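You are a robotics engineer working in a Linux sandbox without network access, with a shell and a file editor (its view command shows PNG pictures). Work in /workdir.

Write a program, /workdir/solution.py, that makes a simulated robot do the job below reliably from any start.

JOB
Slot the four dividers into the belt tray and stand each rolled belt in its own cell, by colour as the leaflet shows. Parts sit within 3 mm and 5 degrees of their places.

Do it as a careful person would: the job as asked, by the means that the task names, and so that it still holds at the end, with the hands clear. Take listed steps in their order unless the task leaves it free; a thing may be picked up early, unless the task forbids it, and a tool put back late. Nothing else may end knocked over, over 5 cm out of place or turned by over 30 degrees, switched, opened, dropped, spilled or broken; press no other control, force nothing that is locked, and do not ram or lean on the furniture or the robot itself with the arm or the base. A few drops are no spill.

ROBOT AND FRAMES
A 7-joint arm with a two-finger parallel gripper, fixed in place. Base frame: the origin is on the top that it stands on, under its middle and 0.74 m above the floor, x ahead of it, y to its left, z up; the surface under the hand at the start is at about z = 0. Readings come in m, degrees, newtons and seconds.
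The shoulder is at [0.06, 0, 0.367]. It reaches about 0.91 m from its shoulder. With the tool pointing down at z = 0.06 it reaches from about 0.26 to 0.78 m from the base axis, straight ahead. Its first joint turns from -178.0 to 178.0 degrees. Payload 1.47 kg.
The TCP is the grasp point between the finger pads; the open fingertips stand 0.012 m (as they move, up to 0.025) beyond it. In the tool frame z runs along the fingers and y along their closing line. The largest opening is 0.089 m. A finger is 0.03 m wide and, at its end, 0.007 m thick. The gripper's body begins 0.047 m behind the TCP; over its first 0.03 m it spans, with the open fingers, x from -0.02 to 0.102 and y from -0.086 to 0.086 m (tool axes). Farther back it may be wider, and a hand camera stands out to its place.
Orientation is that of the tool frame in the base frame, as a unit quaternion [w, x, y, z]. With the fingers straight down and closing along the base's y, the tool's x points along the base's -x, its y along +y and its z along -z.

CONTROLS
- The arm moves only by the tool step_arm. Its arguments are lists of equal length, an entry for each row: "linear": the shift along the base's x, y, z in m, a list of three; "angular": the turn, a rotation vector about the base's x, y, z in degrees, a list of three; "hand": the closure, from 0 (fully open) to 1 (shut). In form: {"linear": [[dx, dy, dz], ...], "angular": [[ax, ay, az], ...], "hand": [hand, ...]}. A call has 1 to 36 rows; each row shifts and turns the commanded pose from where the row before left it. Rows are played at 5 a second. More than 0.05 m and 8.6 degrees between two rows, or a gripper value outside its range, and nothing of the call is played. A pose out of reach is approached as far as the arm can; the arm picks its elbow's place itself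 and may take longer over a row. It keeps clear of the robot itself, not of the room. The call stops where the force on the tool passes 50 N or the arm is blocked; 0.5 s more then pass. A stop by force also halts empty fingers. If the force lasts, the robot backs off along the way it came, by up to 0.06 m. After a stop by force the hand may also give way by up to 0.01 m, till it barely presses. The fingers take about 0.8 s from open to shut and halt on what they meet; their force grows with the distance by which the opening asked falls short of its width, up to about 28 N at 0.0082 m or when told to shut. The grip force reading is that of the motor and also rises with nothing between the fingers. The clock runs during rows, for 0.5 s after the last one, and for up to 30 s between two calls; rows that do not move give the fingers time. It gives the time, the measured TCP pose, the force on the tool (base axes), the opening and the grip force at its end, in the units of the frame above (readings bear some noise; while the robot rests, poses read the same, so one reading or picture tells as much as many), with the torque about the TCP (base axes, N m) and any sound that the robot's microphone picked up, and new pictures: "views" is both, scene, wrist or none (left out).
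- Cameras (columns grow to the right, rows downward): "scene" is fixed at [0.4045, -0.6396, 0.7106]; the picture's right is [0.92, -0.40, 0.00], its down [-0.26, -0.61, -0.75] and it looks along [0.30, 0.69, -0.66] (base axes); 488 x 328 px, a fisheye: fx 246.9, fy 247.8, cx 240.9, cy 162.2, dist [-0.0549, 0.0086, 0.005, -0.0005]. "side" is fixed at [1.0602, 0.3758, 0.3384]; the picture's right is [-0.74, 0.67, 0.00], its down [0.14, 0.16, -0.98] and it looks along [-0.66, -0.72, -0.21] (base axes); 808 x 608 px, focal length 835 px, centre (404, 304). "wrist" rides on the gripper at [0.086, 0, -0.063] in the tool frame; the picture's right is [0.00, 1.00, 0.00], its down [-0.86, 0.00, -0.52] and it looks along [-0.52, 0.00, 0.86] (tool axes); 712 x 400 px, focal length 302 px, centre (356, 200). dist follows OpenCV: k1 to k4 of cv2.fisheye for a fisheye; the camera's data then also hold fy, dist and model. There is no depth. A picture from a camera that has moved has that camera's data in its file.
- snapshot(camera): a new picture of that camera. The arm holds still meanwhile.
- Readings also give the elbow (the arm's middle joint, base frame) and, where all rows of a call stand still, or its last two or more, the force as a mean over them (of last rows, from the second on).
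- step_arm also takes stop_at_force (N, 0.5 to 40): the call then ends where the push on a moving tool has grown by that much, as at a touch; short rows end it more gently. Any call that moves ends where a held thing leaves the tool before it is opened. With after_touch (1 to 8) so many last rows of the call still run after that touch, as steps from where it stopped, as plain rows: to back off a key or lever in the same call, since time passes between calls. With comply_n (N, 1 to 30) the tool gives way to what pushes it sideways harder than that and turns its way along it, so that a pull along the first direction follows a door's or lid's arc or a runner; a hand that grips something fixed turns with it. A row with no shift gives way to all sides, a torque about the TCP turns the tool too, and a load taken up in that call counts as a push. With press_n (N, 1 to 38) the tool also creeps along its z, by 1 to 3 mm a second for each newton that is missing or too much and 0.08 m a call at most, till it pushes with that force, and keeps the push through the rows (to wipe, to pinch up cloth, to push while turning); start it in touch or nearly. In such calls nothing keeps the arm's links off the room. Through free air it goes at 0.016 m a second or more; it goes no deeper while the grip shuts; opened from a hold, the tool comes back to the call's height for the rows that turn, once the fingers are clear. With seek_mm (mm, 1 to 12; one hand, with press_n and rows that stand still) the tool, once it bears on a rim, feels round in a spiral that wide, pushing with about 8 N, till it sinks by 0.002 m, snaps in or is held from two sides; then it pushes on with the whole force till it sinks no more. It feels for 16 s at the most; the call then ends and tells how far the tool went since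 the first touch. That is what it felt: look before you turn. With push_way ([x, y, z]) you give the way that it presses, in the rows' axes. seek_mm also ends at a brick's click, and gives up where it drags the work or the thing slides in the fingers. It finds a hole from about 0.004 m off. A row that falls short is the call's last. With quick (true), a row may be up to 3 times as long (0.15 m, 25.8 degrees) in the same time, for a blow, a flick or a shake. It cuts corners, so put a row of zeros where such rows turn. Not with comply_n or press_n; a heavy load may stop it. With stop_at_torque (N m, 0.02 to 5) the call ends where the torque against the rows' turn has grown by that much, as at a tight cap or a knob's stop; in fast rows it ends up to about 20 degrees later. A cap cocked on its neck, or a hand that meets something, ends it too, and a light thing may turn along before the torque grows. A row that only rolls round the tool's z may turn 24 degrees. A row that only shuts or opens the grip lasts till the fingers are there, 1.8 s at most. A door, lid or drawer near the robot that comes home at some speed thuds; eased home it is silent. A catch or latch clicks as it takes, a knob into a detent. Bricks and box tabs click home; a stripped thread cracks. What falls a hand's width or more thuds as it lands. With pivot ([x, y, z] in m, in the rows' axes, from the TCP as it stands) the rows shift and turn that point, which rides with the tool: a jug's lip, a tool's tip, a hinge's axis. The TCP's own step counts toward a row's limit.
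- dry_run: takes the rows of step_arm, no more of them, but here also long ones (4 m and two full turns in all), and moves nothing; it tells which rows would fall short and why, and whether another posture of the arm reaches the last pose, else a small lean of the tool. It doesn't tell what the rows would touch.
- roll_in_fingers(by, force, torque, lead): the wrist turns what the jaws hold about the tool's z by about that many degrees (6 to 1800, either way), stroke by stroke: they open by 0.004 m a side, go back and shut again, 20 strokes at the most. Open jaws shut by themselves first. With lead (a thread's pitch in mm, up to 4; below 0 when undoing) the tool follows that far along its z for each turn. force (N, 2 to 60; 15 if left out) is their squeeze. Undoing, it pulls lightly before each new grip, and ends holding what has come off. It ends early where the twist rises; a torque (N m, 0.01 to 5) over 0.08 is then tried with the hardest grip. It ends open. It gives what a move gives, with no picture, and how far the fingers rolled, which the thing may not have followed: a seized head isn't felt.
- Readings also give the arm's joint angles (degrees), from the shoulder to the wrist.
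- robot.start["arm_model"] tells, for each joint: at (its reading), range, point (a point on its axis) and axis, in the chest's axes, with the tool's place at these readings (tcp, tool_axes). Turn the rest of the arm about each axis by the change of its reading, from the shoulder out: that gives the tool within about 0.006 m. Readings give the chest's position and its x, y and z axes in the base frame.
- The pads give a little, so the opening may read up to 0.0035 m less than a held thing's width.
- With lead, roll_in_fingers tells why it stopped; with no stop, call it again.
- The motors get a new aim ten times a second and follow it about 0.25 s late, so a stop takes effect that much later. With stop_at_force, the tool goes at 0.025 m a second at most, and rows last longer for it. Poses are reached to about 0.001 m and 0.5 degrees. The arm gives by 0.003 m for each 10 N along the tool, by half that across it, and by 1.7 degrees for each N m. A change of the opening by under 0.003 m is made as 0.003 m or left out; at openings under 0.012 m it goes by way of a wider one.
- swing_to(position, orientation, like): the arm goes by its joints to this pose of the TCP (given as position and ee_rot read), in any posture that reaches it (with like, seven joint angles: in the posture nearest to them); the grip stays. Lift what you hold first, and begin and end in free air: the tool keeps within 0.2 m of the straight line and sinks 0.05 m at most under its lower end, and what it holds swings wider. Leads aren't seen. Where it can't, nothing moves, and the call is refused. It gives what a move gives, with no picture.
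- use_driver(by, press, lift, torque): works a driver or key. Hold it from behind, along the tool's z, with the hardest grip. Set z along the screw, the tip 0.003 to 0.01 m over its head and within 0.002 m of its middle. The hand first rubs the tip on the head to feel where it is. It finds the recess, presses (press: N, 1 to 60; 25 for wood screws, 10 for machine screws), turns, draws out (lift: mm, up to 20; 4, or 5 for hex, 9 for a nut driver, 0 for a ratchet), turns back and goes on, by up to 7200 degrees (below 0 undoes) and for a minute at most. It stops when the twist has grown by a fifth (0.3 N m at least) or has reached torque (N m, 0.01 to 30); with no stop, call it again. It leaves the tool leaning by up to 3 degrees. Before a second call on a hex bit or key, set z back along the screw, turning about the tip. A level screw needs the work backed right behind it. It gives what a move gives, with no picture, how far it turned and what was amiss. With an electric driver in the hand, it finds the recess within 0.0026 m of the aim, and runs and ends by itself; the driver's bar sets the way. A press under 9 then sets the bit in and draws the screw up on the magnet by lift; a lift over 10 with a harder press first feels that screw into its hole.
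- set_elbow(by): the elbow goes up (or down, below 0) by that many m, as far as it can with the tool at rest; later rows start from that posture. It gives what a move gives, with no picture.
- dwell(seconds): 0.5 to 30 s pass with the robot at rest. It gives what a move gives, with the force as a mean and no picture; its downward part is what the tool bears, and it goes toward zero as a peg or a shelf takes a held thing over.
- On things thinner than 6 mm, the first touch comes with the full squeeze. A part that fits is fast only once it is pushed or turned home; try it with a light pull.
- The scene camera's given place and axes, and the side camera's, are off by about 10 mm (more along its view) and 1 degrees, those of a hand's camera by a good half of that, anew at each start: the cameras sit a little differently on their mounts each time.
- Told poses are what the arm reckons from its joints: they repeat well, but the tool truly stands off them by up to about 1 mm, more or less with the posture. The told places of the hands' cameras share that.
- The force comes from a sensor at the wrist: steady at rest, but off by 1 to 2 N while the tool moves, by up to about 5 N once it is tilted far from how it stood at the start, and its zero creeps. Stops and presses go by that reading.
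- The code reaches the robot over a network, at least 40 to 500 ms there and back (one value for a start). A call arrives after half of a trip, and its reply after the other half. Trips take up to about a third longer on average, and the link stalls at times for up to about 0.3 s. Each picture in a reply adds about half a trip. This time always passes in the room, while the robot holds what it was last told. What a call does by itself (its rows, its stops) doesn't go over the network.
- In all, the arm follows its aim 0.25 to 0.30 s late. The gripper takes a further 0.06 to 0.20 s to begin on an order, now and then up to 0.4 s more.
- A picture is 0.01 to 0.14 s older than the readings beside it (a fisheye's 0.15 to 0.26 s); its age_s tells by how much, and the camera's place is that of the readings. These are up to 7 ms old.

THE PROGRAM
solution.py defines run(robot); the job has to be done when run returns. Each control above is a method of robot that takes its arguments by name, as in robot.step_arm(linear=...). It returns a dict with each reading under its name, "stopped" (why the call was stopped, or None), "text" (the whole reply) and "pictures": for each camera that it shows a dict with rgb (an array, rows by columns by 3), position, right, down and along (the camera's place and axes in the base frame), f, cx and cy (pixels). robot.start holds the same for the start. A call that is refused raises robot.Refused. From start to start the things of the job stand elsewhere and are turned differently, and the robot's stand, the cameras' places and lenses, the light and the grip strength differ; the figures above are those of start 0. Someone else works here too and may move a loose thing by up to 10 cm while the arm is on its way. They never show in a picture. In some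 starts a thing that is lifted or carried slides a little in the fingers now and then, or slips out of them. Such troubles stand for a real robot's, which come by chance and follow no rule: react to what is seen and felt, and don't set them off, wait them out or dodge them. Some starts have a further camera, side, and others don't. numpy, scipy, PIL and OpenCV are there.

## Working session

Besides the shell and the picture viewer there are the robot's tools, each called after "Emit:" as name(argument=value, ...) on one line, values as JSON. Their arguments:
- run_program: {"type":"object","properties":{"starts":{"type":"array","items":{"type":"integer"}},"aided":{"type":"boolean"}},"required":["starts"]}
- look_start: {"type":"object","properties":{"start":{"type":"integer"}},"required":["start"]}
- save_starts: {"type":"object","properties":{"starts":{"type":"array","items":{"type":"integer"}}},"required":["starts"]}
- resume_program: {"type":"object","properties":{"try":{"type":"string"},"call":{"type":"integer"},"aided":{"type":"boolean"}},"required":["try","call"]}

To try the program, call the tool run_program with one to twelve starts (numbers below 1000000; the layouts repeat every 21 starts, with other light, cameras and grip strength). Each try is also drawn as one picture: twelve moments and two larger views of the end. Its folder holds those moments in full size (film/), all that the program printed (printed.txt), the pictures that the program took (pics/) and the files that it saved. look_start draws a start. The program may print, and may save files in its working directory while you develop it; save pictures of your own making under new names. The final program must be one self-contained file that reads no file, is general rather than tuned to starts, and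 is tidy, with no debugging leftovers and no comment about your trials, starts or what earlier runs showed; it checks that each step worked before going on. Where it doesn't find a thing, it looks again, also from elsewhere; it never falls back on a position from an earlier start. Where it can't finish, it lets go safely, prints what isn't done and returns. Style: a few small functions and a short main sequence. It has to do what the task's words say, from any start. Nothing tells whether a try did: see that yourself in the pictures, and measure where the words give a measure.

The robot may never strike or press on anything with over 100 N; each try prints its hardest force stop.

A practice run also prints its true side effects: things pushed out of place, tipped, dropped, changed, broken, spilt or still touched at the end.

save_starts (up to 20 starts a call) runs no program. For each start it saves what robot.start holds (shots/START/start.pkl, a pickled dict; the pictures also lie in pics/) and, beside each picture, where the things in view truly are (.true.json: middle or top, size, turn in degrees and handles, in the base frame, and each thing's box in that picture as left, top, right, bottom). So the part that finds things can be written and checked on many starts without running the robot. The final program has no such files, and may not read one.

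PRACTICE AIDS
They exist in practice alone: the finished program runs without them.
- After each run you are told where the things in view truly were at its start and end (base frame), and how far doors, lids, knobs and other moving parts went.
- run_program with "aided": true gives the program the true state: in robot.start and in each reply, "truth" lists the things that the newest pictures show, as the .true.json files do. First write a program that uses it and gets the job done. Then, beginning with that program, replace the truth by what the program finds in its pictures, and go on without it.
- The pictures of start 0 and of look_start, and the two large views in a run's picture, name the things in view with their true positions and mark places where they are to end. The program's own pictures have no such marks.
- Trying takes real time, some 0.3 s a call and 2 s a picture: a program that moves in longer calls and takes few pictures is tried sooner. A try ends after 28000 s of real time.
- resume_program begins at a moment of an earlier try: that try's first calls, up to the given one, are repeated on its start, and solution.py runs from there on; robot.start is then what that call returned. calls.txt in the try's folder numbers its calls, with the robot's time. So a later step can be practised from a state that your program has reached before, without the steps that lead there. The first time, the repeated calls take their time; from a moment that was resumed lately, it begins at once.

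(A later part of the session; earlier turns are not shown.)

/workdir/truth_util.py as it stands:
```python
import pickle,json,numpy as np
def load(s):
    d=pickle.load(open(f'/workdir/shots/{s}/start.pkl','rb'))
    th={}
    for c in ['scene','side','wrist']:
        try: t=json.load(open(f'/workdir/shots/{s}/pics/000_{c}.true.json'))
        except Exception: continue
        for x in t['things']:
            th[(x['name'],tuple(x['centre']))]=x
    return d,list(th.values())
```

View /workdir/v/sides.png

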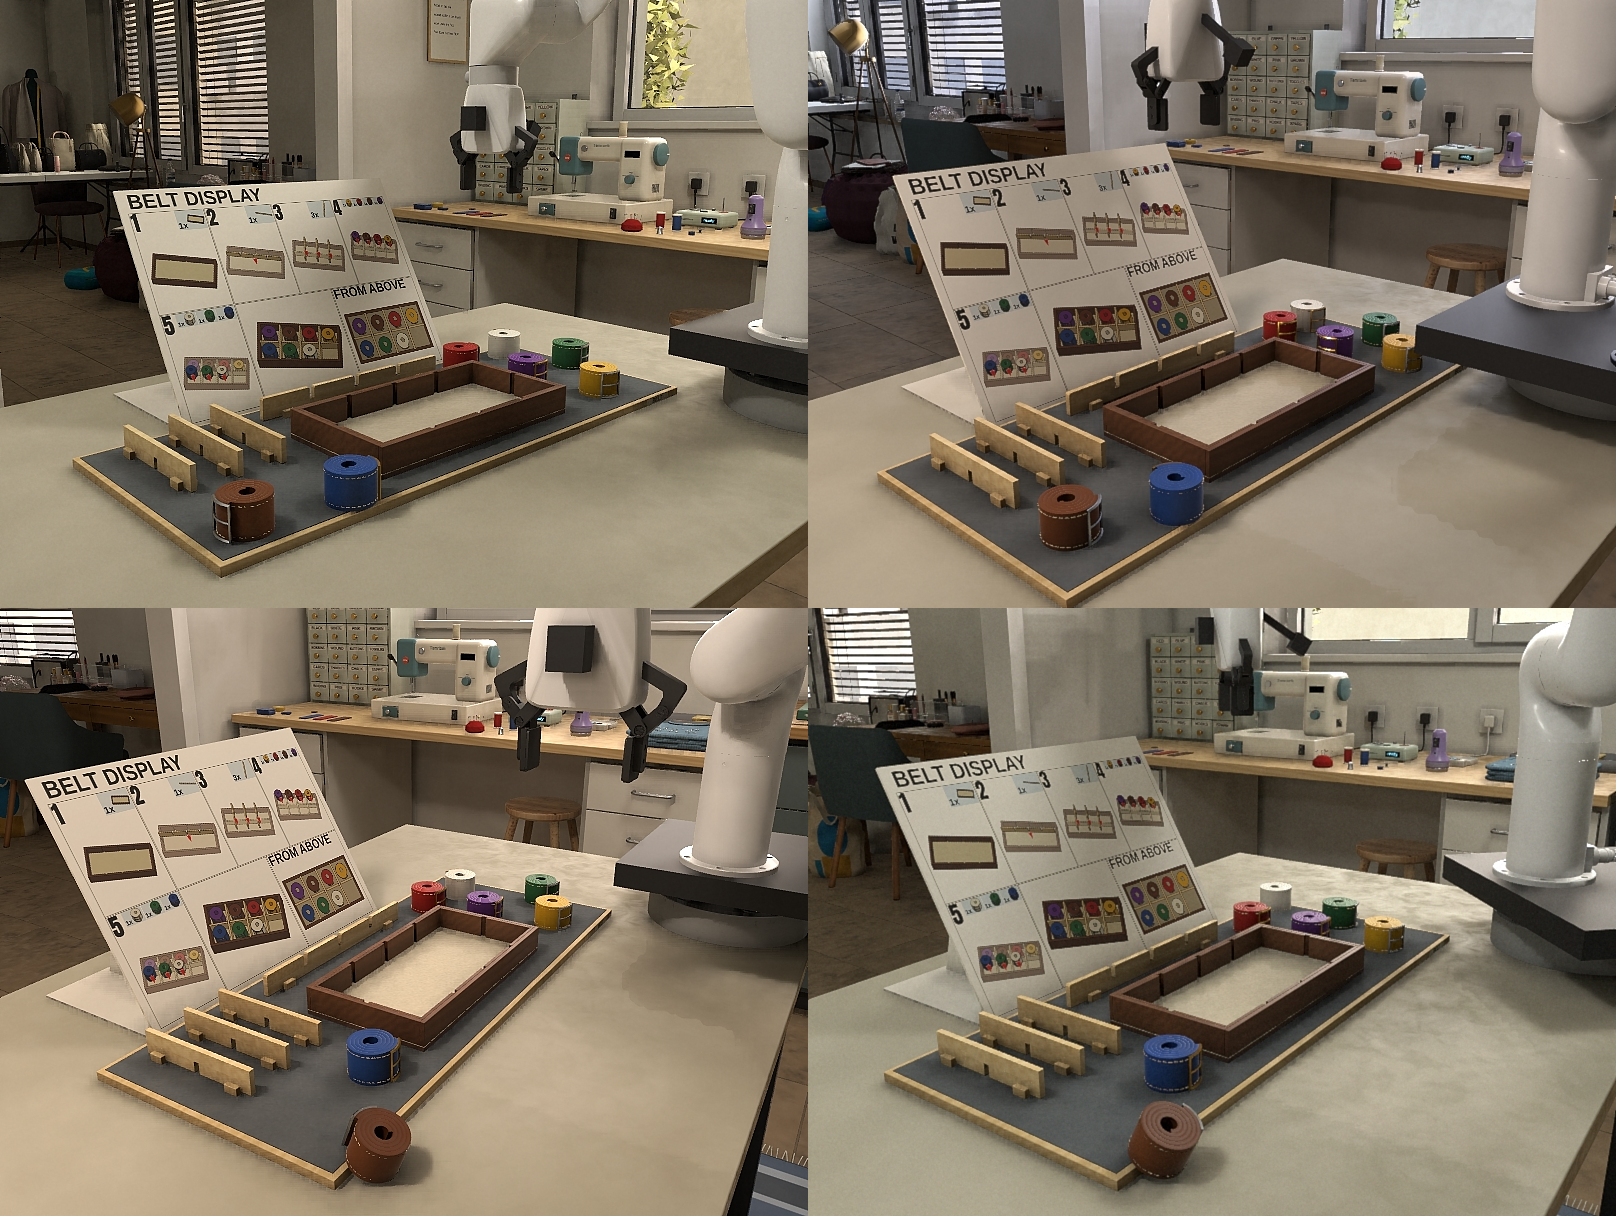

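View /workdir/v/scenes.png

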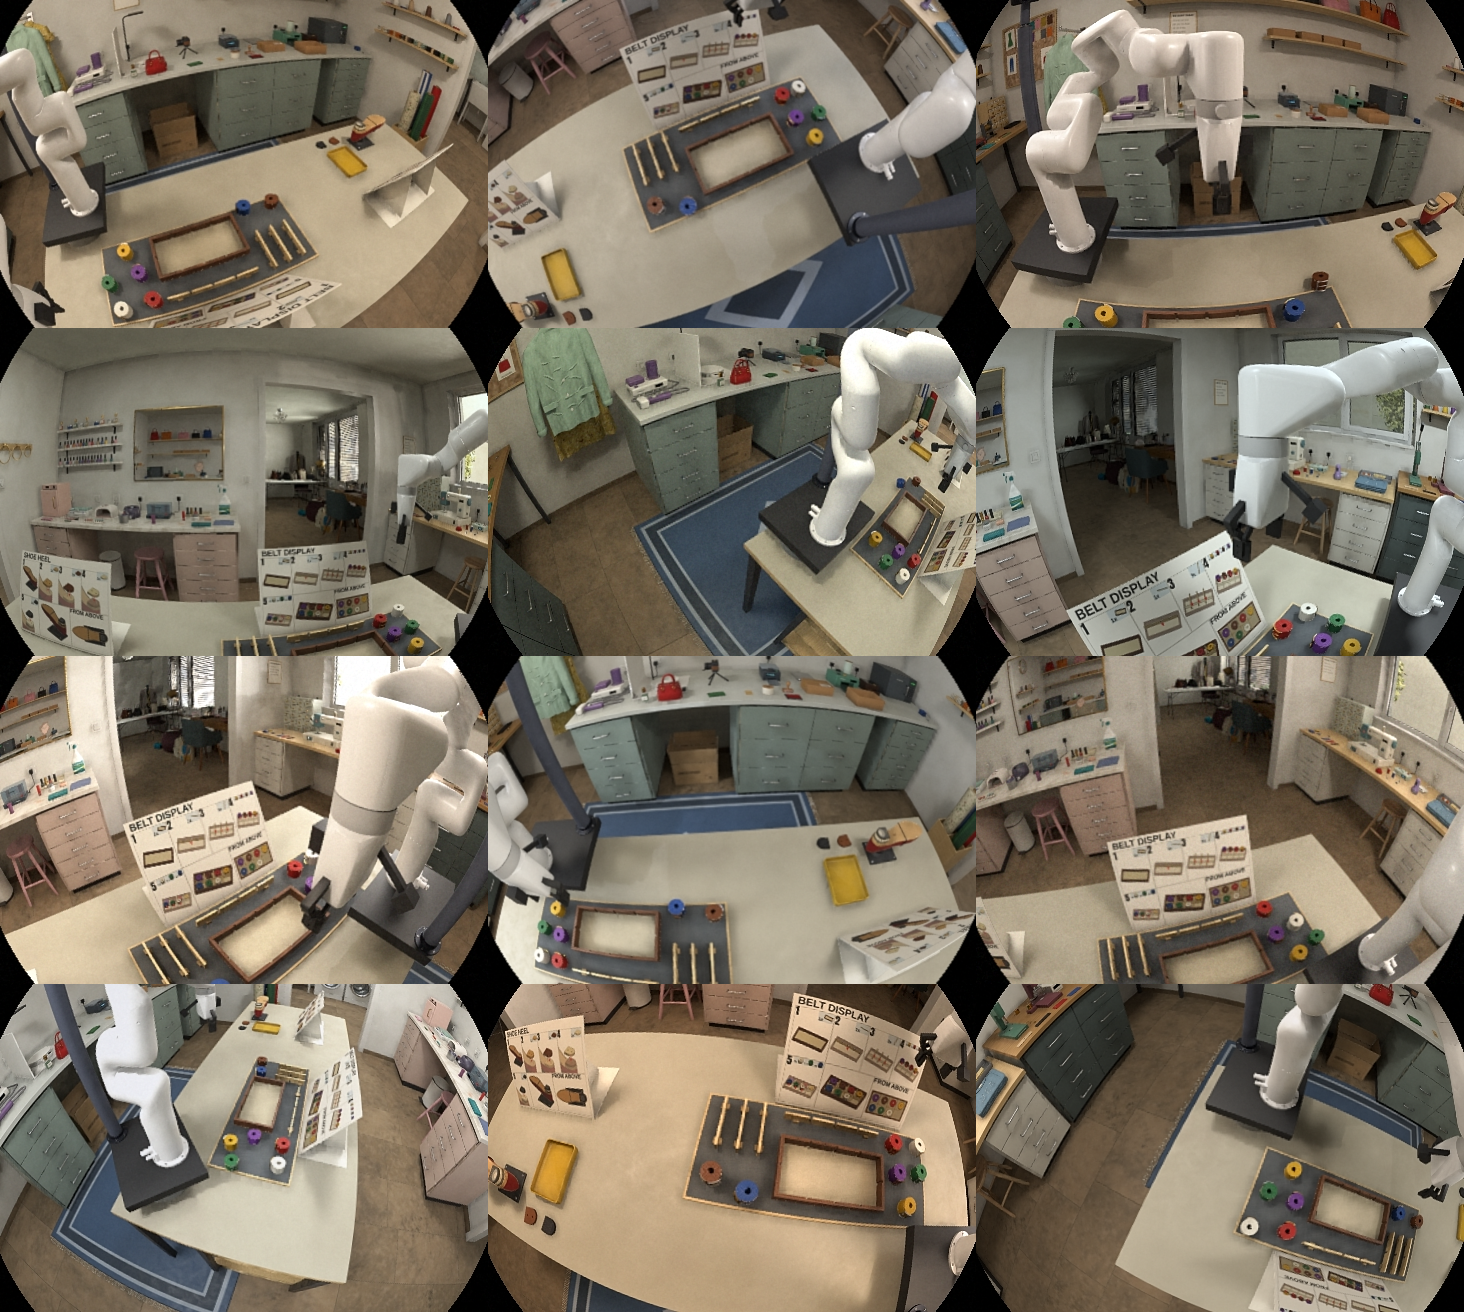

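```bash
cd /workdir; python3 -c "
from truth_util import *
from PIL import Image
import cv2
def proj(p,X):
    d=np.asarray(X)-p['position']; z=d@p['along']
    return np.stack([p['cx']+p['f']*(d@p['right'])/z,p['cy']+p['f']*(d@p['down'])/z],-1)
ims=[]
for s in range(40):
    d,th=load(s)
    t=json.load(open(f'shots/{s}/pics/000_side.true.json'))
    L=[x for x in t['things'] if x['name']=='leaflet']
    p=d['pictures']['side']
    if not L: 
        l,t_,r,b=30,150,420,430
    else: l,t_,r,b=L[0]['box']
    l=max(l,0)
    c=p['rgb'][t_+(b-t_)*4//10:b, l+(r-l)*4//10:r]
    c=cv2.resize(c,(300,220),interpolation=cv2.INTER_CUBIC)
    cv2.putText(c,str(s),(5,20),0,0.7,(255,0,0),2)
    ims.append(c)
Image.fromarray(np.vstack([np.hstack(ims[i*5:i*5+5]) for i in range(8)])).save('v/leafs.png')
"
```

```text
(no output)
```

View /workdir/v/leafs.png

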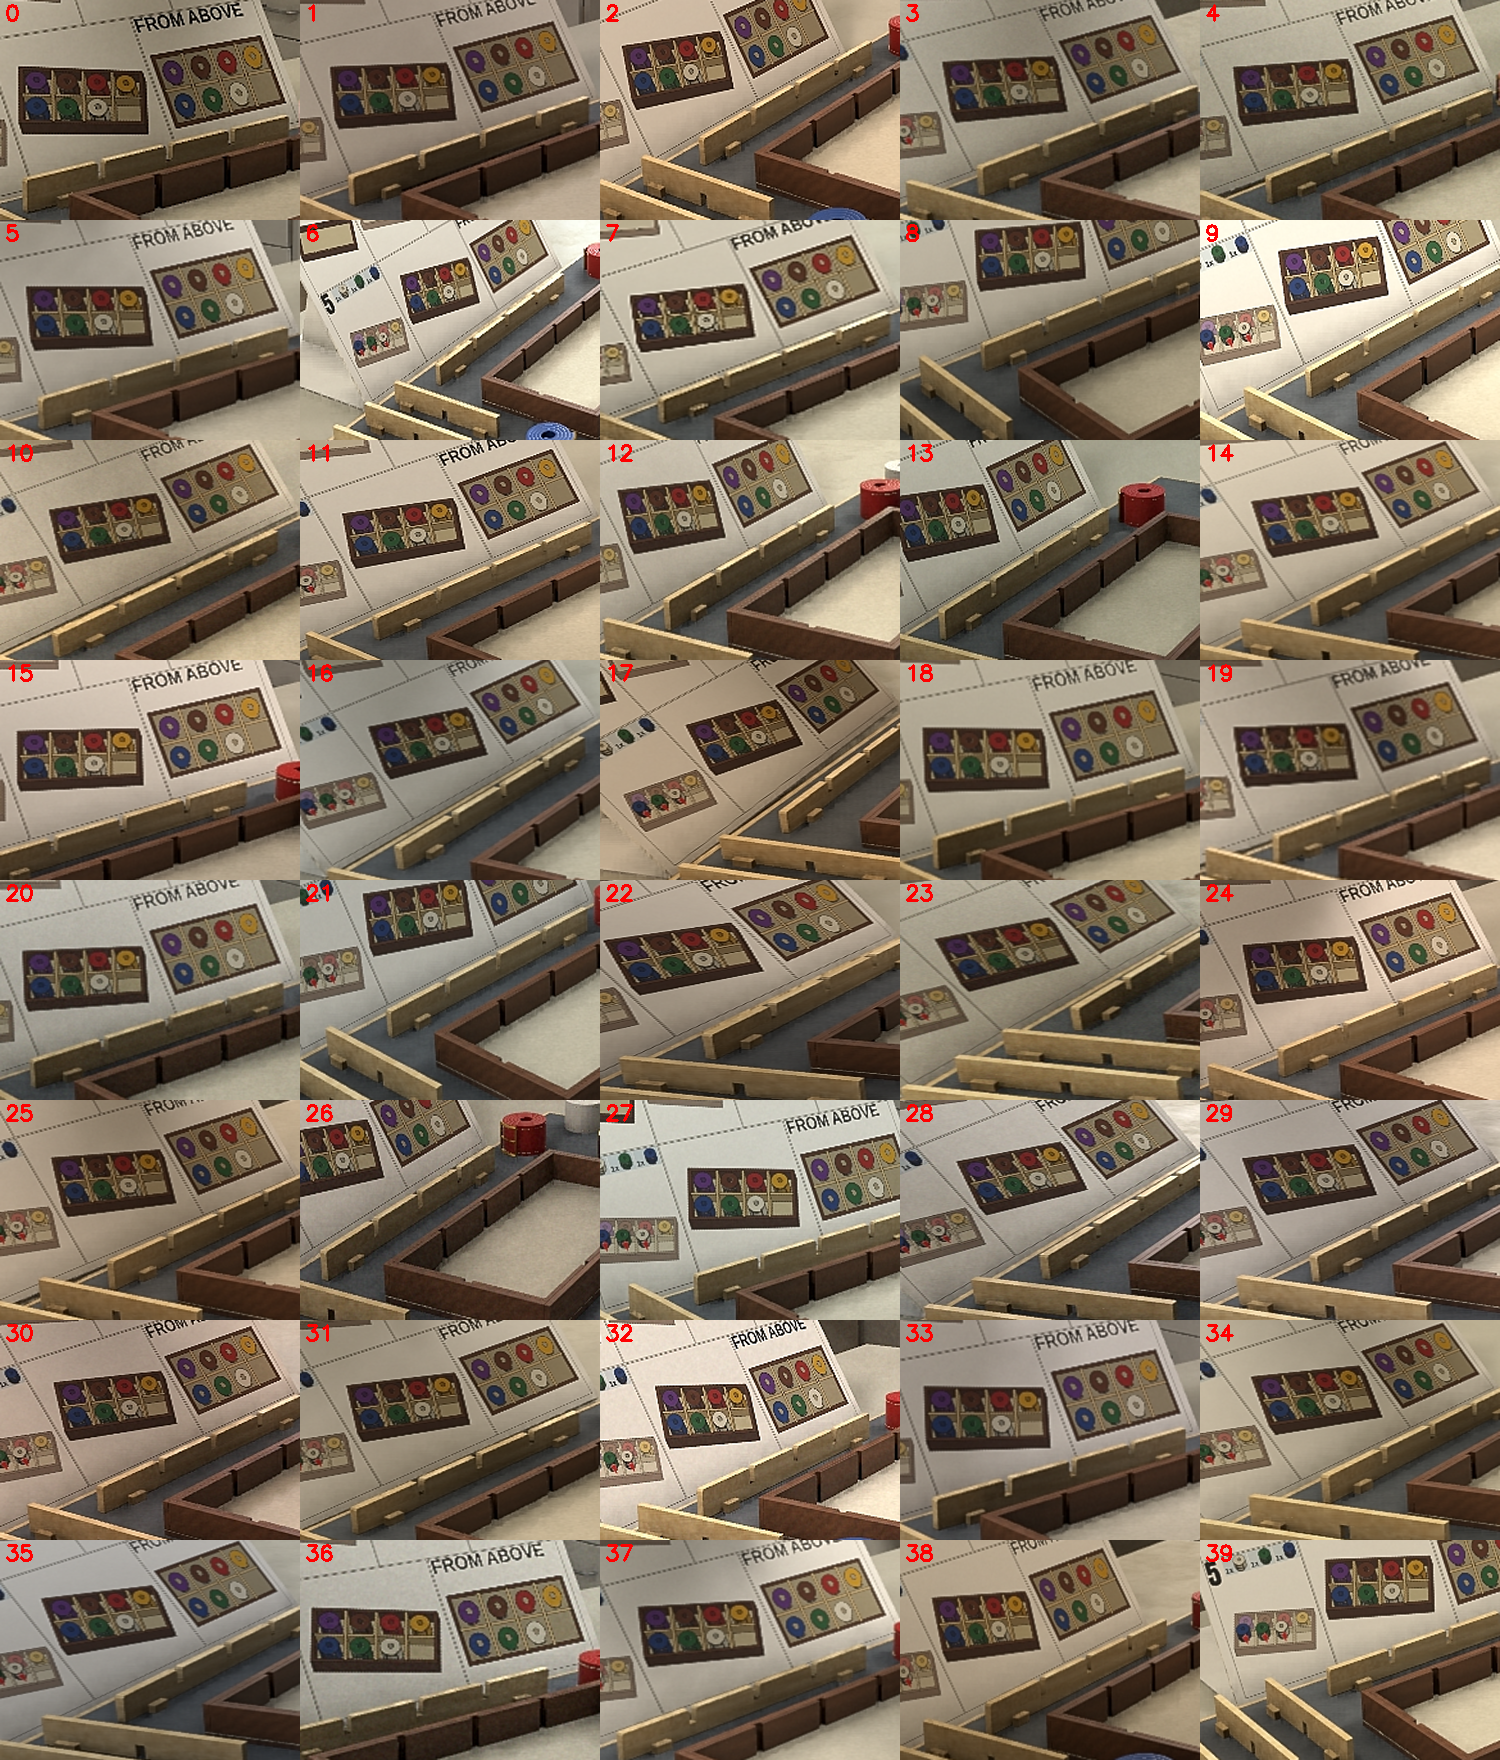

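Emit:
look_start(start=1)

```text
time_s: 0.0
position: [0.4815, 0.2286, 0.3109]
ee_rot: [0.0, 0.0, 1.0, 0.0]
ft_force: [0.0, 0.0, 0.0]
ft_torque: [0.0, 0.0, 0.0]
gripper_width: 0.0888
grasp_force: 0.0
joint angles: [14.5, 2.9, 14.2, 116.4, -0.8, 60.8, -150.9]
elbow: [0.1198, 0.029, 0.6569]
chest position: [-0.0002, 0.0001, 0.3669]
chest axes: [[1.0, -0.0002, 0.0], [0.0002, 1.0, 0.0], [0.0, 0.0, 1.0]]
pictures: runs/003_start1/pics/000_scene.png, runs/003_start1/pics/000_wrist.png, runs/003_start1/pics/000_side.png
```

View /workdir/runs/003_start1/pics/000_side.png

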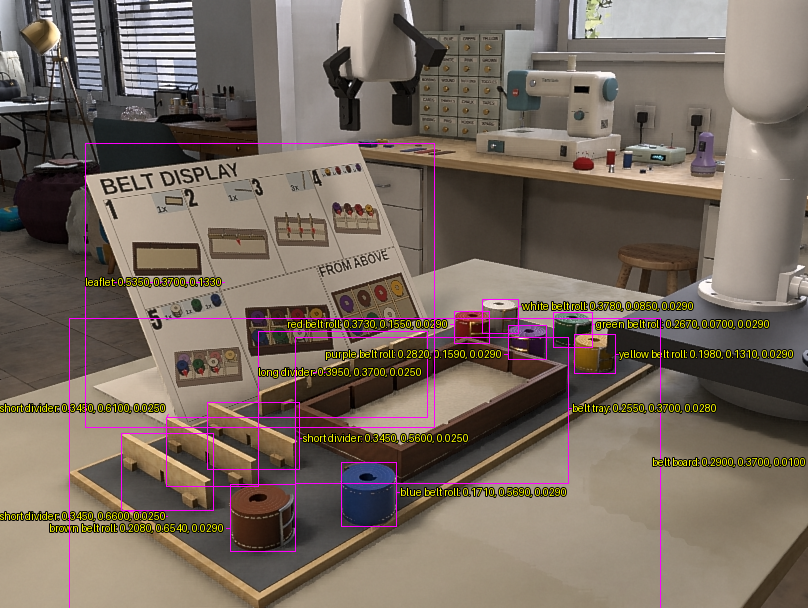

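View /workdir/runs/003_start1/pics/000_wrist.png

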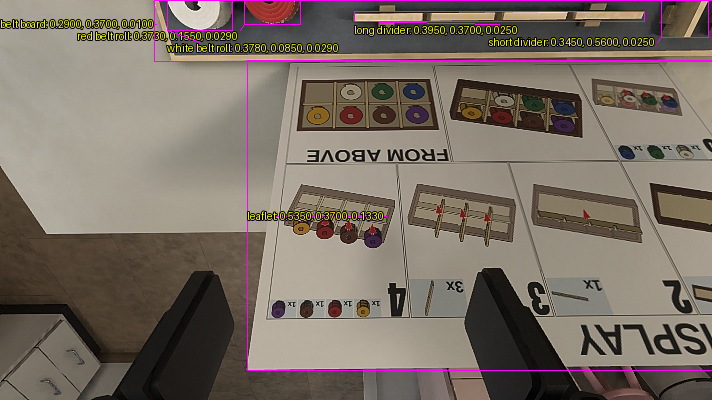

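```bash
cd /workdir; ls -R runs; cat shots/1/pics/000_scene.true.json | python3 -m json.tool | grep -A25 'belt tray'; python3 -c "
from truth_util import *
from PIL import Image
ims=[]
for s in range(12):
    d,th=load(s)
    ims.append(d['pictures']['wrist']['rgb'][::1,::1])
im=Image.fromarray(np.vstack([np.hstack(ims[i*3:i*3+3]) for i in range(4)]))
im.resize((im.width*3//4,im.height*3//4),Image.LANCZOS).save('v/wrists.png')
from scipy.spatial.transform import Rotation as Rot
for s in range(0,40,3):
    d,th=load(s); p=d['pictures']['wrist']; q=d['ee_rot']; R=Rot.from_quat([*q[1:],q[0]]).as_matrix()
    print(s,np.round(R.T@(p['position']-d['position']),4),np.round(R.T@p['along'],4),np.round(R.T@p['right'],4),p['f'],p['cx'],p['cy'],d['text'].split('joint angles')[1].split(']')[0])
"
```

```text
runs:
003_start1

runs/003_start1:
pics

runs/003_start1/pics:
000_scene.json
000_scene.png
000_side.json
000_side.png
000_wrist.json
000_wrist.png
            "name": "belt tray",
            "centre": [
                0.255,
                0.37,
                0.028
            ],
            "size": [
                0.288,
                0.15,
                0.034
            ],
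            "yaw": -90.0,
            "tilt": 0,
            "foot_top_z": [
                0.011,
                0.045
            ],
            "box": [
                197,
                112,
                306,
                196
            ]
        }
    ]
}
0 [ 0.0862  0.0011 -0.0641] [-0.5162  0.001   0.8565] [ 1.4e-03  1.0e+00 -3.0e-04] 302.2 356.0 200.0 : [-85.1, 10.7, -5.9, 116.3, 1.4, 53.1, 88.3
3 [ 0.0853  0.0003 -0.0638] [-0.5181  0.0009  0.8553] [ 8.e-04  1.e+00 -6.e-04] 302.2 356.0 200.0 : [-9.0, -6.2, -23.6, 126.3, -2.8, 59.4, 148.9
6 [ 0.0859  0.0005 -0.0624] [-5.180e-01 -6.000e-04  8.554e-01] [-1.e-03  1.e+00  2.e-04] 302.2 356.0 200.0 : [74.9, -8.5, 5.9, 132.6, 1.1, 55.7, -99.8
9 [ 0.0867  0.0002 -0.0639] [-0.5182 -0.0011  0.8552] [-8.e-04  1.e+00  8.e-04] 302.2 356.0 200.0 : [44.9, 5.9, 6.1, 115.6, -0.7, 58.6, -128.7
12 [ 0.0852  0.0002 -0.0641] [-5.183e-01  4.000e-04  8.552e-01] [ 4.e-04  1.e+00 -3.e-04] 302.2 356.0 200.0 : [84.7, -32.6, -73.1, 134.2, -35.8, 61.6, -146.4
15 [ 0.0868 -0.0006 -0.0636] [-0.5186 -0.0023  0.855 ] [-4.0e-04  1.0e+00  2.5e-03] 302.2 356.0 200.0 : [66.2, -4.4, 5.4, 116.7, 0.4, 67.6, -108.6
18 [ 0.087   0.0001 -0.0637] [-0.5175  0.0018  0.8557] [ 0.0015  1.     -0.0013] 302.2 356.0 200.0 : [-47.6, -7.2, 6.1, 131.0, 0.9, 56.2, 138.0
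21 [ 0.0856  0.0007 -0.0635] [-0.5168  0.001   0.8561] [ 0.      1.     -0.0012] 302.2 356.0 200.0 : [-101.4, -50.2, 64.6, 122.5, 44.1, 86.3, 128.4
24 [ 0.0858 -0.0005 -0.0638] [-5.171e-01 -8.000e-04  8.560e-01] [-0.0015  1.      0.    ] 302.2 356.0 200.0 : [-101.1, -54.3, 70.0, 128.1, 50.5, 81.7, 127.2
27 [ 0.0868  0.0009 -0.0642] [-5.188e-01 -1.000e-04  8.549e-01] [4.e-04 1.e+00 4.e-04] 302.2 356.0 200.0 : [88.3, 4.8, 5.8, 123.4, -0.7, 51.9, -85.6
30 [ 0.0868 -0.0008 -0.0641] [-0.5178 -0.0025  0.8554] [-0.0011  1.      0.0023] 302.2 356.0 200.0 : [-31.7, 3.9, 5.0, 118.3, -0.4, 57.8, 153.6
33 [ 0.0864 -0.0006 -0.0637] [-0.5173 -0.0014  0.8559] [-0.0013  1.      0.001 ] 302.2 356.0 200.0 : [-56.6, 0.8, -0.1, 127.2, 0.0, 52.0, 123.3
36 [ 0.0855  0.0004 -0.0639] [-5.166e-01  1.000e-04  8.563e-01] [-7.e-04  1.e+00 -6.e-04] 302.2 356.0 200.0 : [59.6, 2.7, 5.8, 113.9, -0.3, 63.3, -114.3
39 [ 0.0865 -0.0012 -0.0641] [-5.188e-01 -1.000e-04  8.548e-01] [1.1e-03 1.0e+00 9.0e-04] 302.2 356.0 200.0 : [-95.9, -52.1, 66.5, 125.1, 46.6, 84.5, 132.9
```

View /workdir/v/wrists.png

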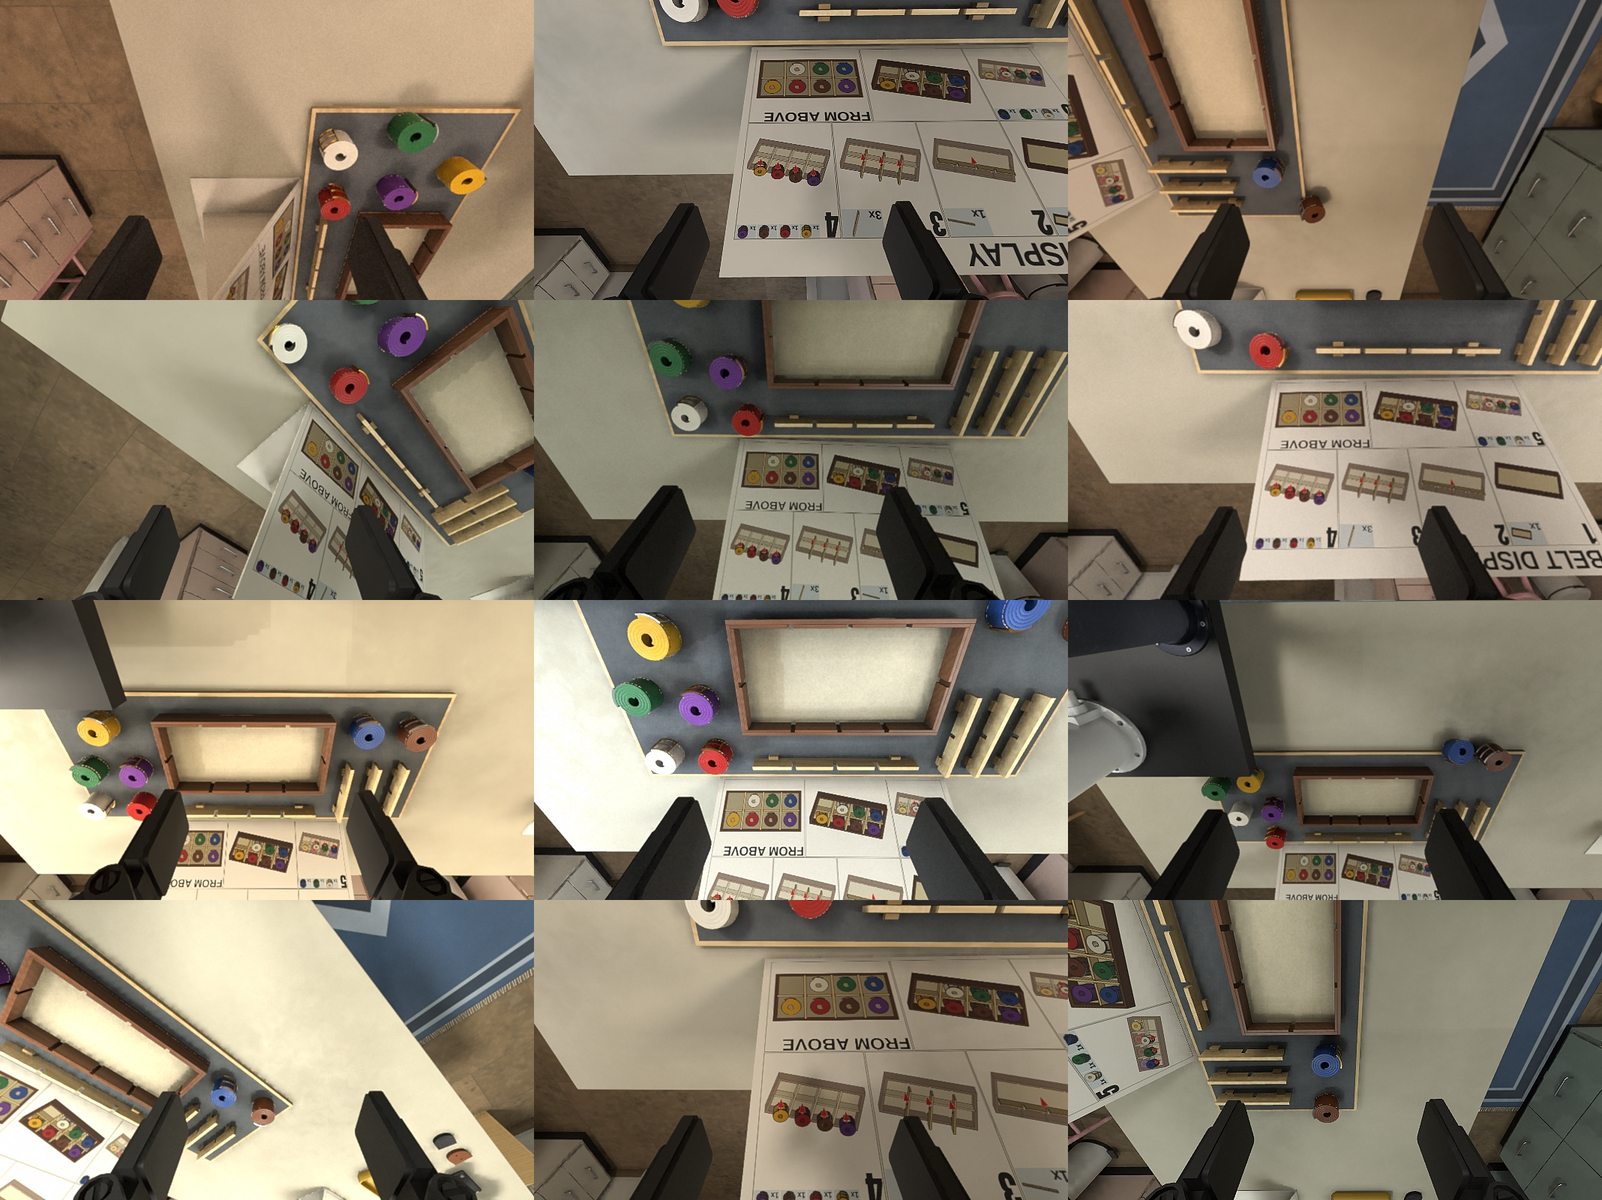

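```bash
cd /workdir; cat > solution.py <<'EOF'
import numpy as np, pickle, time
from scipy.spatial.transform import Rotation as Rot

class Arm:
    def __init__(s, robot):
        s.r=robot; s.last=robot.start; s.hand=0.0; s.log=[]
    def pose(s):
        q=s.last['ee_rot']; return np.array(s.last['position']), Rot.from_quat([*q[1:],q[0]]).as_matrix()
    def rows(s,p,R,step=0.04,turn=8):
        p0,R0=s.pose()
        d=np.array(p)-p0; w=Rot.from_matrix(R@R0.T).as_rotvec(degrees=True)
        n=int(max(1,np.ceil(np.linalg.norm(d)/step),np.ceil(np.linalg.norm(w)/turn)))
        return dict(linear=[(d/n).tolist()]*n,angular=[(w/n).tolist()]*n,hand=[s.hand]*n)
    def go(s,p,R,**k):
        s.last=s.r.step_arm(**s.rows(p,R),**k)
        p1,R1=s.pose()
        print('go err',np.round((p1-p)*1000,1),np.round(Rot.from_matrix(R1@R.T).as_rotvec(degrees=True),2),s.last['stopped'],s.last['time_s'],s.last['joint angles'])
    def snap(s,cam='wrist'):
        r=s.r.snapshot(camera=cam)
        s.log.append((dict(s.last,pictures=None),r))
        return r

def down(psi,tilt=0):
    c,s=np.cos(np.radians(psi)),np.sin(np.radians(psi))
    R=np.array([[c,s,0],[s,-c,0],[0,0,-1.]])
    return R@Rot.from_euler('y',tilt,degrees=True).as_matrix()

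def run(robot):
    a=Arm(robot)
    print(robot.start.keys())
    a.go([0.36,0.30,0.25],down(180))
    print(a.last['text']); print(a.last.keys())
    r=a.snap(); print(r.keys()); print(r['text'])
    # leaflet close-ups
    a.go([0.42,0.25,0.13],down(180)); a.snap()
    a.go([0.42,0.25,0.13],down(180)); a.snap()
    a.go([0.42,0.38,0.13],down(180)); a.snap()
    a.go([0.42,0.25,0.23],down(180)); a.snap()
    # tray
    a.go([0.30,0.37,0.2],down(180)); a.snap()
    a.go([0.28,0.37,0.10],down(180)); a.snap()
    a.go([0.33,0.50,0.08],down(180)); a.snap()
    a.go([0.28,0.50,0.08],down(180)); a.snap()
    a.go([0.28,0.40,0.2],down(135)); a.snap()
    a.go([0.255,0.37,0.2],down(90)); a.snap()
    a.go([0.255,0.42,0.07],down(90)); a.snap()
    a.go([0.255,0.25,0.07],down(90)); a.snap()
    a.go([0.255,0.20,0.12],down(90)); a.snap()
    a.go([0.32,0.37,0.2],down(45)); a.snap()
    a.go([0.255,0.37,0.2],down(0)); a.snap()
    a.go([0.255,0.37,0.07],down(0)); a.snap()
    a.go([0.255,0.58,0.10],down(0)); a.snap()
    a.go([0.18,0.60,0.10],down(0)); a.snap()
    for p in ([0.345,0.66,0.035],[0.345,0.71,0.035],[0.198,0.081,0.04],[0.198,0.131,0.04],[0.267,0.02,0.04]):
        for psi in (0,90):
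            p0,R0=a.pose()
            w=Rot.from_matrix(down(psi)@R0.T).as_rotvec(degrees=True)
            up=np.array(p)+[0,0,0.15]
            r=robot.dry_run(linear=[(up-p0).tolist(),[0,0,-0.15]],angular=[w.tolist(),[0,0,0]],hand=[0,0])
            print(p,psi,r)
    pickle.dump(a.log,open('log.pkl','wb'))
EOF
```

```text
(no output)
```

Emit:
run_program(starts=[1], aided=true)

```text
start 1: the program ran to its end; ended at 42 s after 48 calls; force stops 0; side effects: none; picture: runs/004_start1/film.png
truly, at the start (base frame, m): long divider middle [0.395, 0.37, 0.025], turned -90.0 degrees; short divider middle [0.345, 0.56, 0.025], turned 0.0 degrees; short divider middle [0.345, 0.61, 0.025], turned 0.0 degrees; short divider middle [0.345, 0.66, 0.025], turned 0.0 degrees; purple belt roll middle [0.282, 0.159, 0.029], turned 121.0 degrees; brown belt roll middle [0.208, 0.654, 0.029], turned -125.0 degrees; red belt roll middle [0.373, 0.155, 0.029], turned 177.0 degrees; yellow belt roll middle [0.198, 0.131, 0.029], turned -173.0 degrees; blue belt roll middle [0.171, 0.569, 0.029], turned -2.0 degrees; green belt roll middle [0.267, 0.07, 0.029], turned -173.0 degrees; white belt roll middle [0.378, 0.085, 0.029], turned -168.0 degrees; leaflet middle [0.535, 0.37, 0.133], turned -90.0 degrees; belt board middle [0.29, 0.37, 0.01], turned -90.0 degrees; belt tray middle [0.255, 0.37, 0.028], turned -90.0 degrees
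truly, at the end (base frame, m): long divider middle [0.395, 0.37, 0.025], turned -90.0 degrees; short divider middle [0.345, 0.56, 0.025], turned 0.0 degrees; short divider middle [0.345, 0.61, 0.025], turned 0.0 degrees; short divider middle [0.345, 0.66, 0.025], turned 0.0 degrees; purple belt roll middle [0.282, 0.159, 0.029], turned 121.0 degrees; brown belt roll middle [0.208, 0.654, 0.029], turned -125.0 degrees; red belt roll middle [0.373, 0.155, 0.029], turned 177.0 degrees; yellow belt roll middle [0.198, 0.131, 0.029], turned -173.0 degrees; blue belt roll middle [0.229, 0.555, 0.029], turned -1.0 degrees; green belt roll middle [0.267, 0.07, 0.029], turned -173.0 degrees; white belt roll middle [0.378, 0.085, 0.029], turned -168.0 degrees; belt tray middle [0.255, 0.37, 0.028], turned -90.0 degrees; belt board middle [0.29, 0.37, 0.01], turned -90.0 degrees; leaflet middle [0.535, 0.37, 0.133], turned -90.0 degrees
.034], 'yaw': -90.0, 'tilt': 0, 'foot_top_z': [0.011, 0.045]}, {'name': 'belt board', 'centre': [0.29, 0.37, 0.01], 'size': [0.68, 0.29, 0.02], 'yaw': -90.0, 'tilt': 0, 'foot_top_z': [0.0, 0.02]}, {'name': 'leaflet', 'centre': [0.535, 0.37, 0.133], 'size': [0.42, 0.193, 0.265], 'yaw': -90.0, 'tilt': 0, 'foot_top_z': [0.0, 0.265]}], 'pictures': {}}
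[0.267, 0.02, 0.04] 90 {'stopped': None, 'text': 'every row is in reach', 'every row is in reach': '', 'truth': [{'name': 'long divider', 'centre': [0.395, 0.37, 0.025], 'size': [0.277, 0.006, 0.028], 'yaw': -90.0, 'tilt': 0, 'foot_top_z': [0.011, 0.039]}, {'name': 'short divider', 'centre': [0.345, 0.56, 0.025], 'size': [0.139, 0.006, 0.028], 'yaw': 0.0, 'tilt': 0, 'foot_top_z': [0.011, 0.039]}, {'name': 'short divider', 'centre': [0.345, 0.61, 0.025], 'size': [0.139, 0.006, 0.028], 'yaw': 0.0, 'tilt': 0, 'foot_top_z': [0.011, 0.039]}, {'name': 'short divider', 'centre': [0.345, 0.66, 0.025], 'size': [0.139, 0.006, 0.028], 'yaw': 0.0, 'tilt': 0, 'foot_top_z': [0.011, 0.039]}, {'name': 'purple belt roll', 'centre': [0.282, 0.159, 0.029], 'size': [0.051, 0.047, 0.035], 'yaw': 121.0, 'tilt': 0, 'foot_top_z': [0.011, 0.046]}, {'name': 'brown belt roll', 'centre': [0.208, 0.654, 0.029], 'size': [0.051, 0.047, 0.035], 'yaw': -125.0, 'tilt': 0, 'foot_top_z': [0.011, 0.046]}, {'name': 'red belt roll', 'centre': [0.373, 0.155, 0.029], 'size': [0.051, 0.047, 0.035], 'yaw': 177.0, 'tilt': 0, 'foot_top_z': [0.011, 0.046]}, {'name': 'yellow belt roll', 'centre': [0.198, 0.131, 0.029], 'size': [0.051, 0.047, 0.035], 'yaw': -173.0, 'tilt': 0, 'foot_top_z': [0.011, 0.046]}, {'name': 'blue belt roll', 'centre': [0.229, 0.555, 0.029], 'size': [0.051, 0.047, 0.035], 'yaw': -1.0, 'tilt': 0, 'foot_top_z': [0.011, 0.046]}, {'name': 'green belt roll', 'centre': [0.267, 0.07, 0.029], 'size': [0.051, 0.047, 0.035], 'yaw': -173.0, 'tilt': 0, 'foot_top_z': [0.011, 0.046]}, {'name': 'white belt roll', 'centre': [0.378, 0.085, 0.029], 'size': [0.051, 0.047, 0.035], 'yaw': -168.0, 'tilt': 0, 'foot_top_z': [0.011, 0.046]}, {'name': 'belt tray', 'centre': [0.255, 0.37, 0.028], 'size': [0.288, 0.15, 0.034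], 'yaw': -90.0, 'tilt': 0, 'foot_top_z': [0.011, 0.045]}, {'name': 'belt board', 'centre': [0.29, 0.37, 0.01], 'size': [0.68, 0.29, 0.02], 'yaw': -90.0, 'tilt': 0, 'foot_top_z': [0.0, 0.02]}, {'name': 'leaflet', 'centre': [0.535, 0.37, 0.133], 'size': [0.42, 0.193, 0.265], 'yaw': -90.0, 'tilt': 0, 'foot_top_z': [0.0, 0.265]}], 'pictures': {}}
```

```bash
cd /workdir; ls runs/004_start1 runs/004_start1/pics | head -70; cut -c1-330 runs/004_start1/printed.txt | head -80
```

```text
runs/004_start1:
calls.txt
film
film.png
log.pkl
pics
printed.txt
solution.py

runs/004_start1/pics:
000_scene.json
000_scene.png
000_side.json
000_side.png
000_wrist.json
000_wrist.png
002_wrist.json
002_wrist.png
004_wrist.json
004_wrist.png
006_wrist.json
006_wrist.png
009_wrist.json
009_wrist.png
011_wrist.json
011_wrist.png
014_wrist.json
014_wrist.png
016_wrist.json
016_wrist.png
018_wrist.json
018_wrist.png
021_wrist.json
021_wrist.png
023_wrist.json
023_wrist.png
025_wrist.json
025_wrist.png
028_wrist.json
028_wrist.png
030_wrist.json
030_wrist.png
033_wrist.json
033_wrist.png
035_wrist.json
035_wrist.png
037_wrist.json
037_wrist.png
040_wrist.json
040_wrist.png
042_wrist.json
042_wrist.png
045_wrist.json
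045_wrist.png
dict_keys(['stopped', 'text', 'time_s', 'position', 'ee_rot', 'ft_force', 'ft_torque', 'gripper_width', 'grasp_force', 'joint angles', 'elbow', 'chest position', 'chest axes', 'truth', 'pictures', 'arm_model'])
go err [-0.3 -0.2 -0.4] [-0.11 -0.11 -0.11] None 1.5 [22.5, -3.0, 22.4, 133.6, 1.3, 49.1, -135.9]
time_s: 1.5
position: [0.3597, 0.2998, 0.2496]
ee_rot: [0.001, 0.001, 1.0, -0.001]
ft_force: [0.0, 0.2, 0.0]
ft_torque: [-0.02, -0.01, 0.01]
gripper_width: 0.0888
grasp_force: 0.0
joint angles: [22.5, -3.0, 22.4, 133.6, 1.3, 49.1, -135.9]
elbow: [0.0831, 0.0312, 0.6621]
joints allow a turn about the tool's z of: [310.0, -40.0]
chest position: [-0.0002, 0.0001, 0.3669]
chest axes: [[1.0, 0.0, 0.0], [0.0, 1.0, 0.0], [0.0, 0.0, 1.0]]
dict_keys(['stopped', 'text', 'time_s', 'position', 'ee_rot', 'ft_force', 'ft_torque', 'gripper_width', 'grasp_force', 'joint angles', 'elbow', "joints allow a turn about the tool's z of", 'chest position', 'chest axes', 'truth', 'pictures'])
dict_keys(['stopped', 'text', 'taken', 'truth', 'pictures'])
taken
go err [0.7 0.3 0.4] [0.   0.11 0.  ] None 3.5 [17.9, 15.7, 16.3, 135.2, -8.6, 30.1, -139.0]
go err [-0.3 -1.  -0.5] [0. 0. 0.] None 4.9 [17.9, 15.6, 16.2, 135.6, -8.7, 29.8, -138.9]
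go err [0.8 0.8 0. ] [-0.23  0.   -0.11] None 6.9 [29.7, 28.4, 17.6, 115.5, -13.6, 38.1, -123.9]
go err [-1.2  0.   0.3] [0.34 0.23 0.  ] None 9.3 [15.0, 1.6, 19.7, 132.4, -0.1, 46.0, -145.2]
go err [-0.5  0.3  0.3] [ 0.23 -0.23  0.34] None 11.6 [27.3, 6.3, 29.9, 133.4, -4.9, 41.0, -119.6]
go err [-0.2 -0.9 -0.5] [-0.23 -0.11 -0.23] None 13.6 [35.2, 20.5, 22.2, 136.7, -18.3, 25.5, -107.1]
go err [ 1.1  0.4 -0.7] [-0.23 -0.11 -0.11] None 15.7 [43.7, 42.4, 19.6, 102.9, -21.6, 38.6, -104.2]
go err [ 0.1 -0.4  1.4] [0.11 0.23 0.34] None 17.3 [46.1, 38.9, 20.9, 109.3, -22.1, 35.7, -99.4]
go err [-0.6 -0.2 -0.2] [ 0.15  0.06 -0.28] None 19.7 [42.7, 8.6, 18.7, 129.9, -4.0, 41.9, -70.5]
go err [-0.1  0.3 -0.6] [-0.16  0.    0.  ] None 22.1 [44.8, 2.1, 17.5, 137.7, -1.1, 40.4, -26.9]
go err [0.3 0.6 0.2] [-0.16  0.    0.16] None 24.1 [51.0, 28.6, 12.7, 128.9, -15.1, 24.0, -14.2]
go err [-1.3 -1.   0.6] [ 0.16 -0.    0.32] None 26.4 [35.7, 12.0, 12.5, 159.3, -15.8, 9.3, -26.7]
go err [0.8 0.4 0. ] [ 0.16 -0.   -0.16] None 28.0 [27.2, -7.2, 20.6, 167.4, 7.9, 19.4, -49.5]
go err [ 0.6  0.3 -0.2] [-0.15  0.06 -0.33] None 30.4 [28.6, 8.6, 26.5, 130.3, -5.8, 42.3, 14.6]
go err [-0.2 -0.9 -0.7] [ 0.   -0.23  0.23] None 32.8 [34.6, 2.0, 27.7, 138.2, -1.7, 40.0, 63.3]
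go err [-0.4  1.1  0.4] [0.   0.46 0.  ] None 34.9 [43.4, 23.8, 16.2, 138.2, -18.0, 20.0, 75.4]
go err [ 0.6 -0.8 -0.8] [-0.34  0.   -0.23] None 37.3 [58.4, 45.9, 15.8, 91.2, -16.1, 45.4, 81.3]
go err [-0.3  0.4  0.8] [ 0.46 -0.34  0.34] None 39.0 [65.5, 45.5, 16.1, 91.8, -16.6, 44.6, 88.6]
[0.345, 0.66, 0.035] 0 {'stopped': None, 'text': 'every row is in reach', 'every row is in reach': '', 'truth': [{'name': 'long divider', 'centre': [0.395, 0.37, 0.025], 'size': [0.277, 0.006, 0.028], 'yaw': -90.0, 'tilt': 0, 'foot_top_z': [0.011, 0.039]}, {'name': 'short divider', 'centre': [0.345, 0.56, 0.025], 'size': [0.139,
[0.345, 0.66, 0.035] 90 {'stopped': None, 'text': 'every row is in reach', 'every row is in reach': '', 'truth': [{'name': 'long divider', 'centre': [0.395, 0.37, 0.025], 'size': [0.277, 0.006, 0.028], 'yaw': -90.0, 'tilt': 0, 'foot_top_z': [0.011, 0.039]}, {'name': 'short divider', 'centre': [0.345, 0.56, 0.025], 'size': [0.139
[0.345, 0.71, 0.035] 0 {'stopped': None, 'text': 'would fall short: row 1, 2 (row 1: the arm is stretched; short by 0.055 m and 0.0 degrees; no clear posture reaches the last pose from here)', 'would fall short': 'row 1, 2 (row 1: the arm is stretched; short by 0.055 m and 0.0 degrees; no clear posture reaches the last pose from
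[0.345, 0.71, 0.035] 90 {'stopped': None, 'text': 'would fall short: row 1, 2 (row 1: the arm is stretched; short by 0.054 m and 21.0 degrees; no clear posture reaches the last pose from here; it does with the tool turned by [30.0, 0.0, 0.0] degrees about the base axes)', 'would fall short': 'row 1, 2 (row 1: the arm is stretche
[0.198, 0.081, 0.04] 0 {'stopped': None, 'text': 'would fall short: row 2 (row 2: joint 2, 4 at its end (1 is at the shoulder); short by 0.121 m and 0.0 degrees; another posture of the arm reaches the last pose)', 'would fall short': 'row 2 (row 2: joint 2, 4 at its end (1 is at the shoulder); short by 0.121 m and 0.0 degrees; a
[0.198, 0.081, 0.04] 90 {'stopped': None, 'text': 'would fall short: row 2 (row 2: joint 2, 4 at its end (1 is at the shoulder); short by 0.127 m and 0.0 degrees; no clear posture reaches the last pose from here; it does with the tool turned by [0.0, 30.0, 0.0] degrees about the base axes)', 'would fall short': 'row 2 (row 2: jo
[0.198, 0.131, 0.04] 0 {'stopped': None, 'text': 'every row is in reach', 'every row is in reach': '', 'truth': [{'name': 'long divider', 'centre': [0.395, 0.37, 0.025], 'size': [0.277, 0.006, 0.028], 'yaw': -90.0, 'tilt': 0, 'foot_top_z': [0.011, 0.039]}, {'name': 'short divider', 'centre': [0.345, 0.56, 0.025], 'size': [0.139,
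[0.198, 0.131, 0.04] 90 {'stopped': None, 'text': "would fall short: row 2 (row 2: the arm would meet the robot's body; short by 0.034 m and 0.0 degrees; no clear posture reaches the last pose from here; it does with the tool turned by [0.0, 30.0, 0.0] degrees about the base axes)", 'would fall short': "row 2 (row 2: the arm wou
[0.267, 0.02, 0.04] 0 {'stopped': None, 'text': 'every row is in reach', 'every row is in reach': '', 'truth': [{'name': 'long divider', 'centre': [0.395, 0.37, 0.025], 'size': [0.277, 0.006, 0.028], 'yaw': -90.0, 'tilt': 0, 'foot_top_z': [0.011, 0.039]}, {'name': 'short divider', 'centre': [0.345, 0.56, 0.025], 'size': [0.139, 
[0.267, 0.02, 0.04] 90 {'stopped': None, 'text': 'every row is in reach', 'every row is in reach': '', 'truth': [{'name': 'long divider', 'centre': [0.395, 0.37, 0.025], 'size': [0.277, 0.006, 0.028], 'yaw': -90.0, 'tilt': 0, 'foot_top_z': [0.011, 0.039]}, {'name': 'short divider', 'centre': [0.345, 0.56, 0.025], 'size': [0.139,
```

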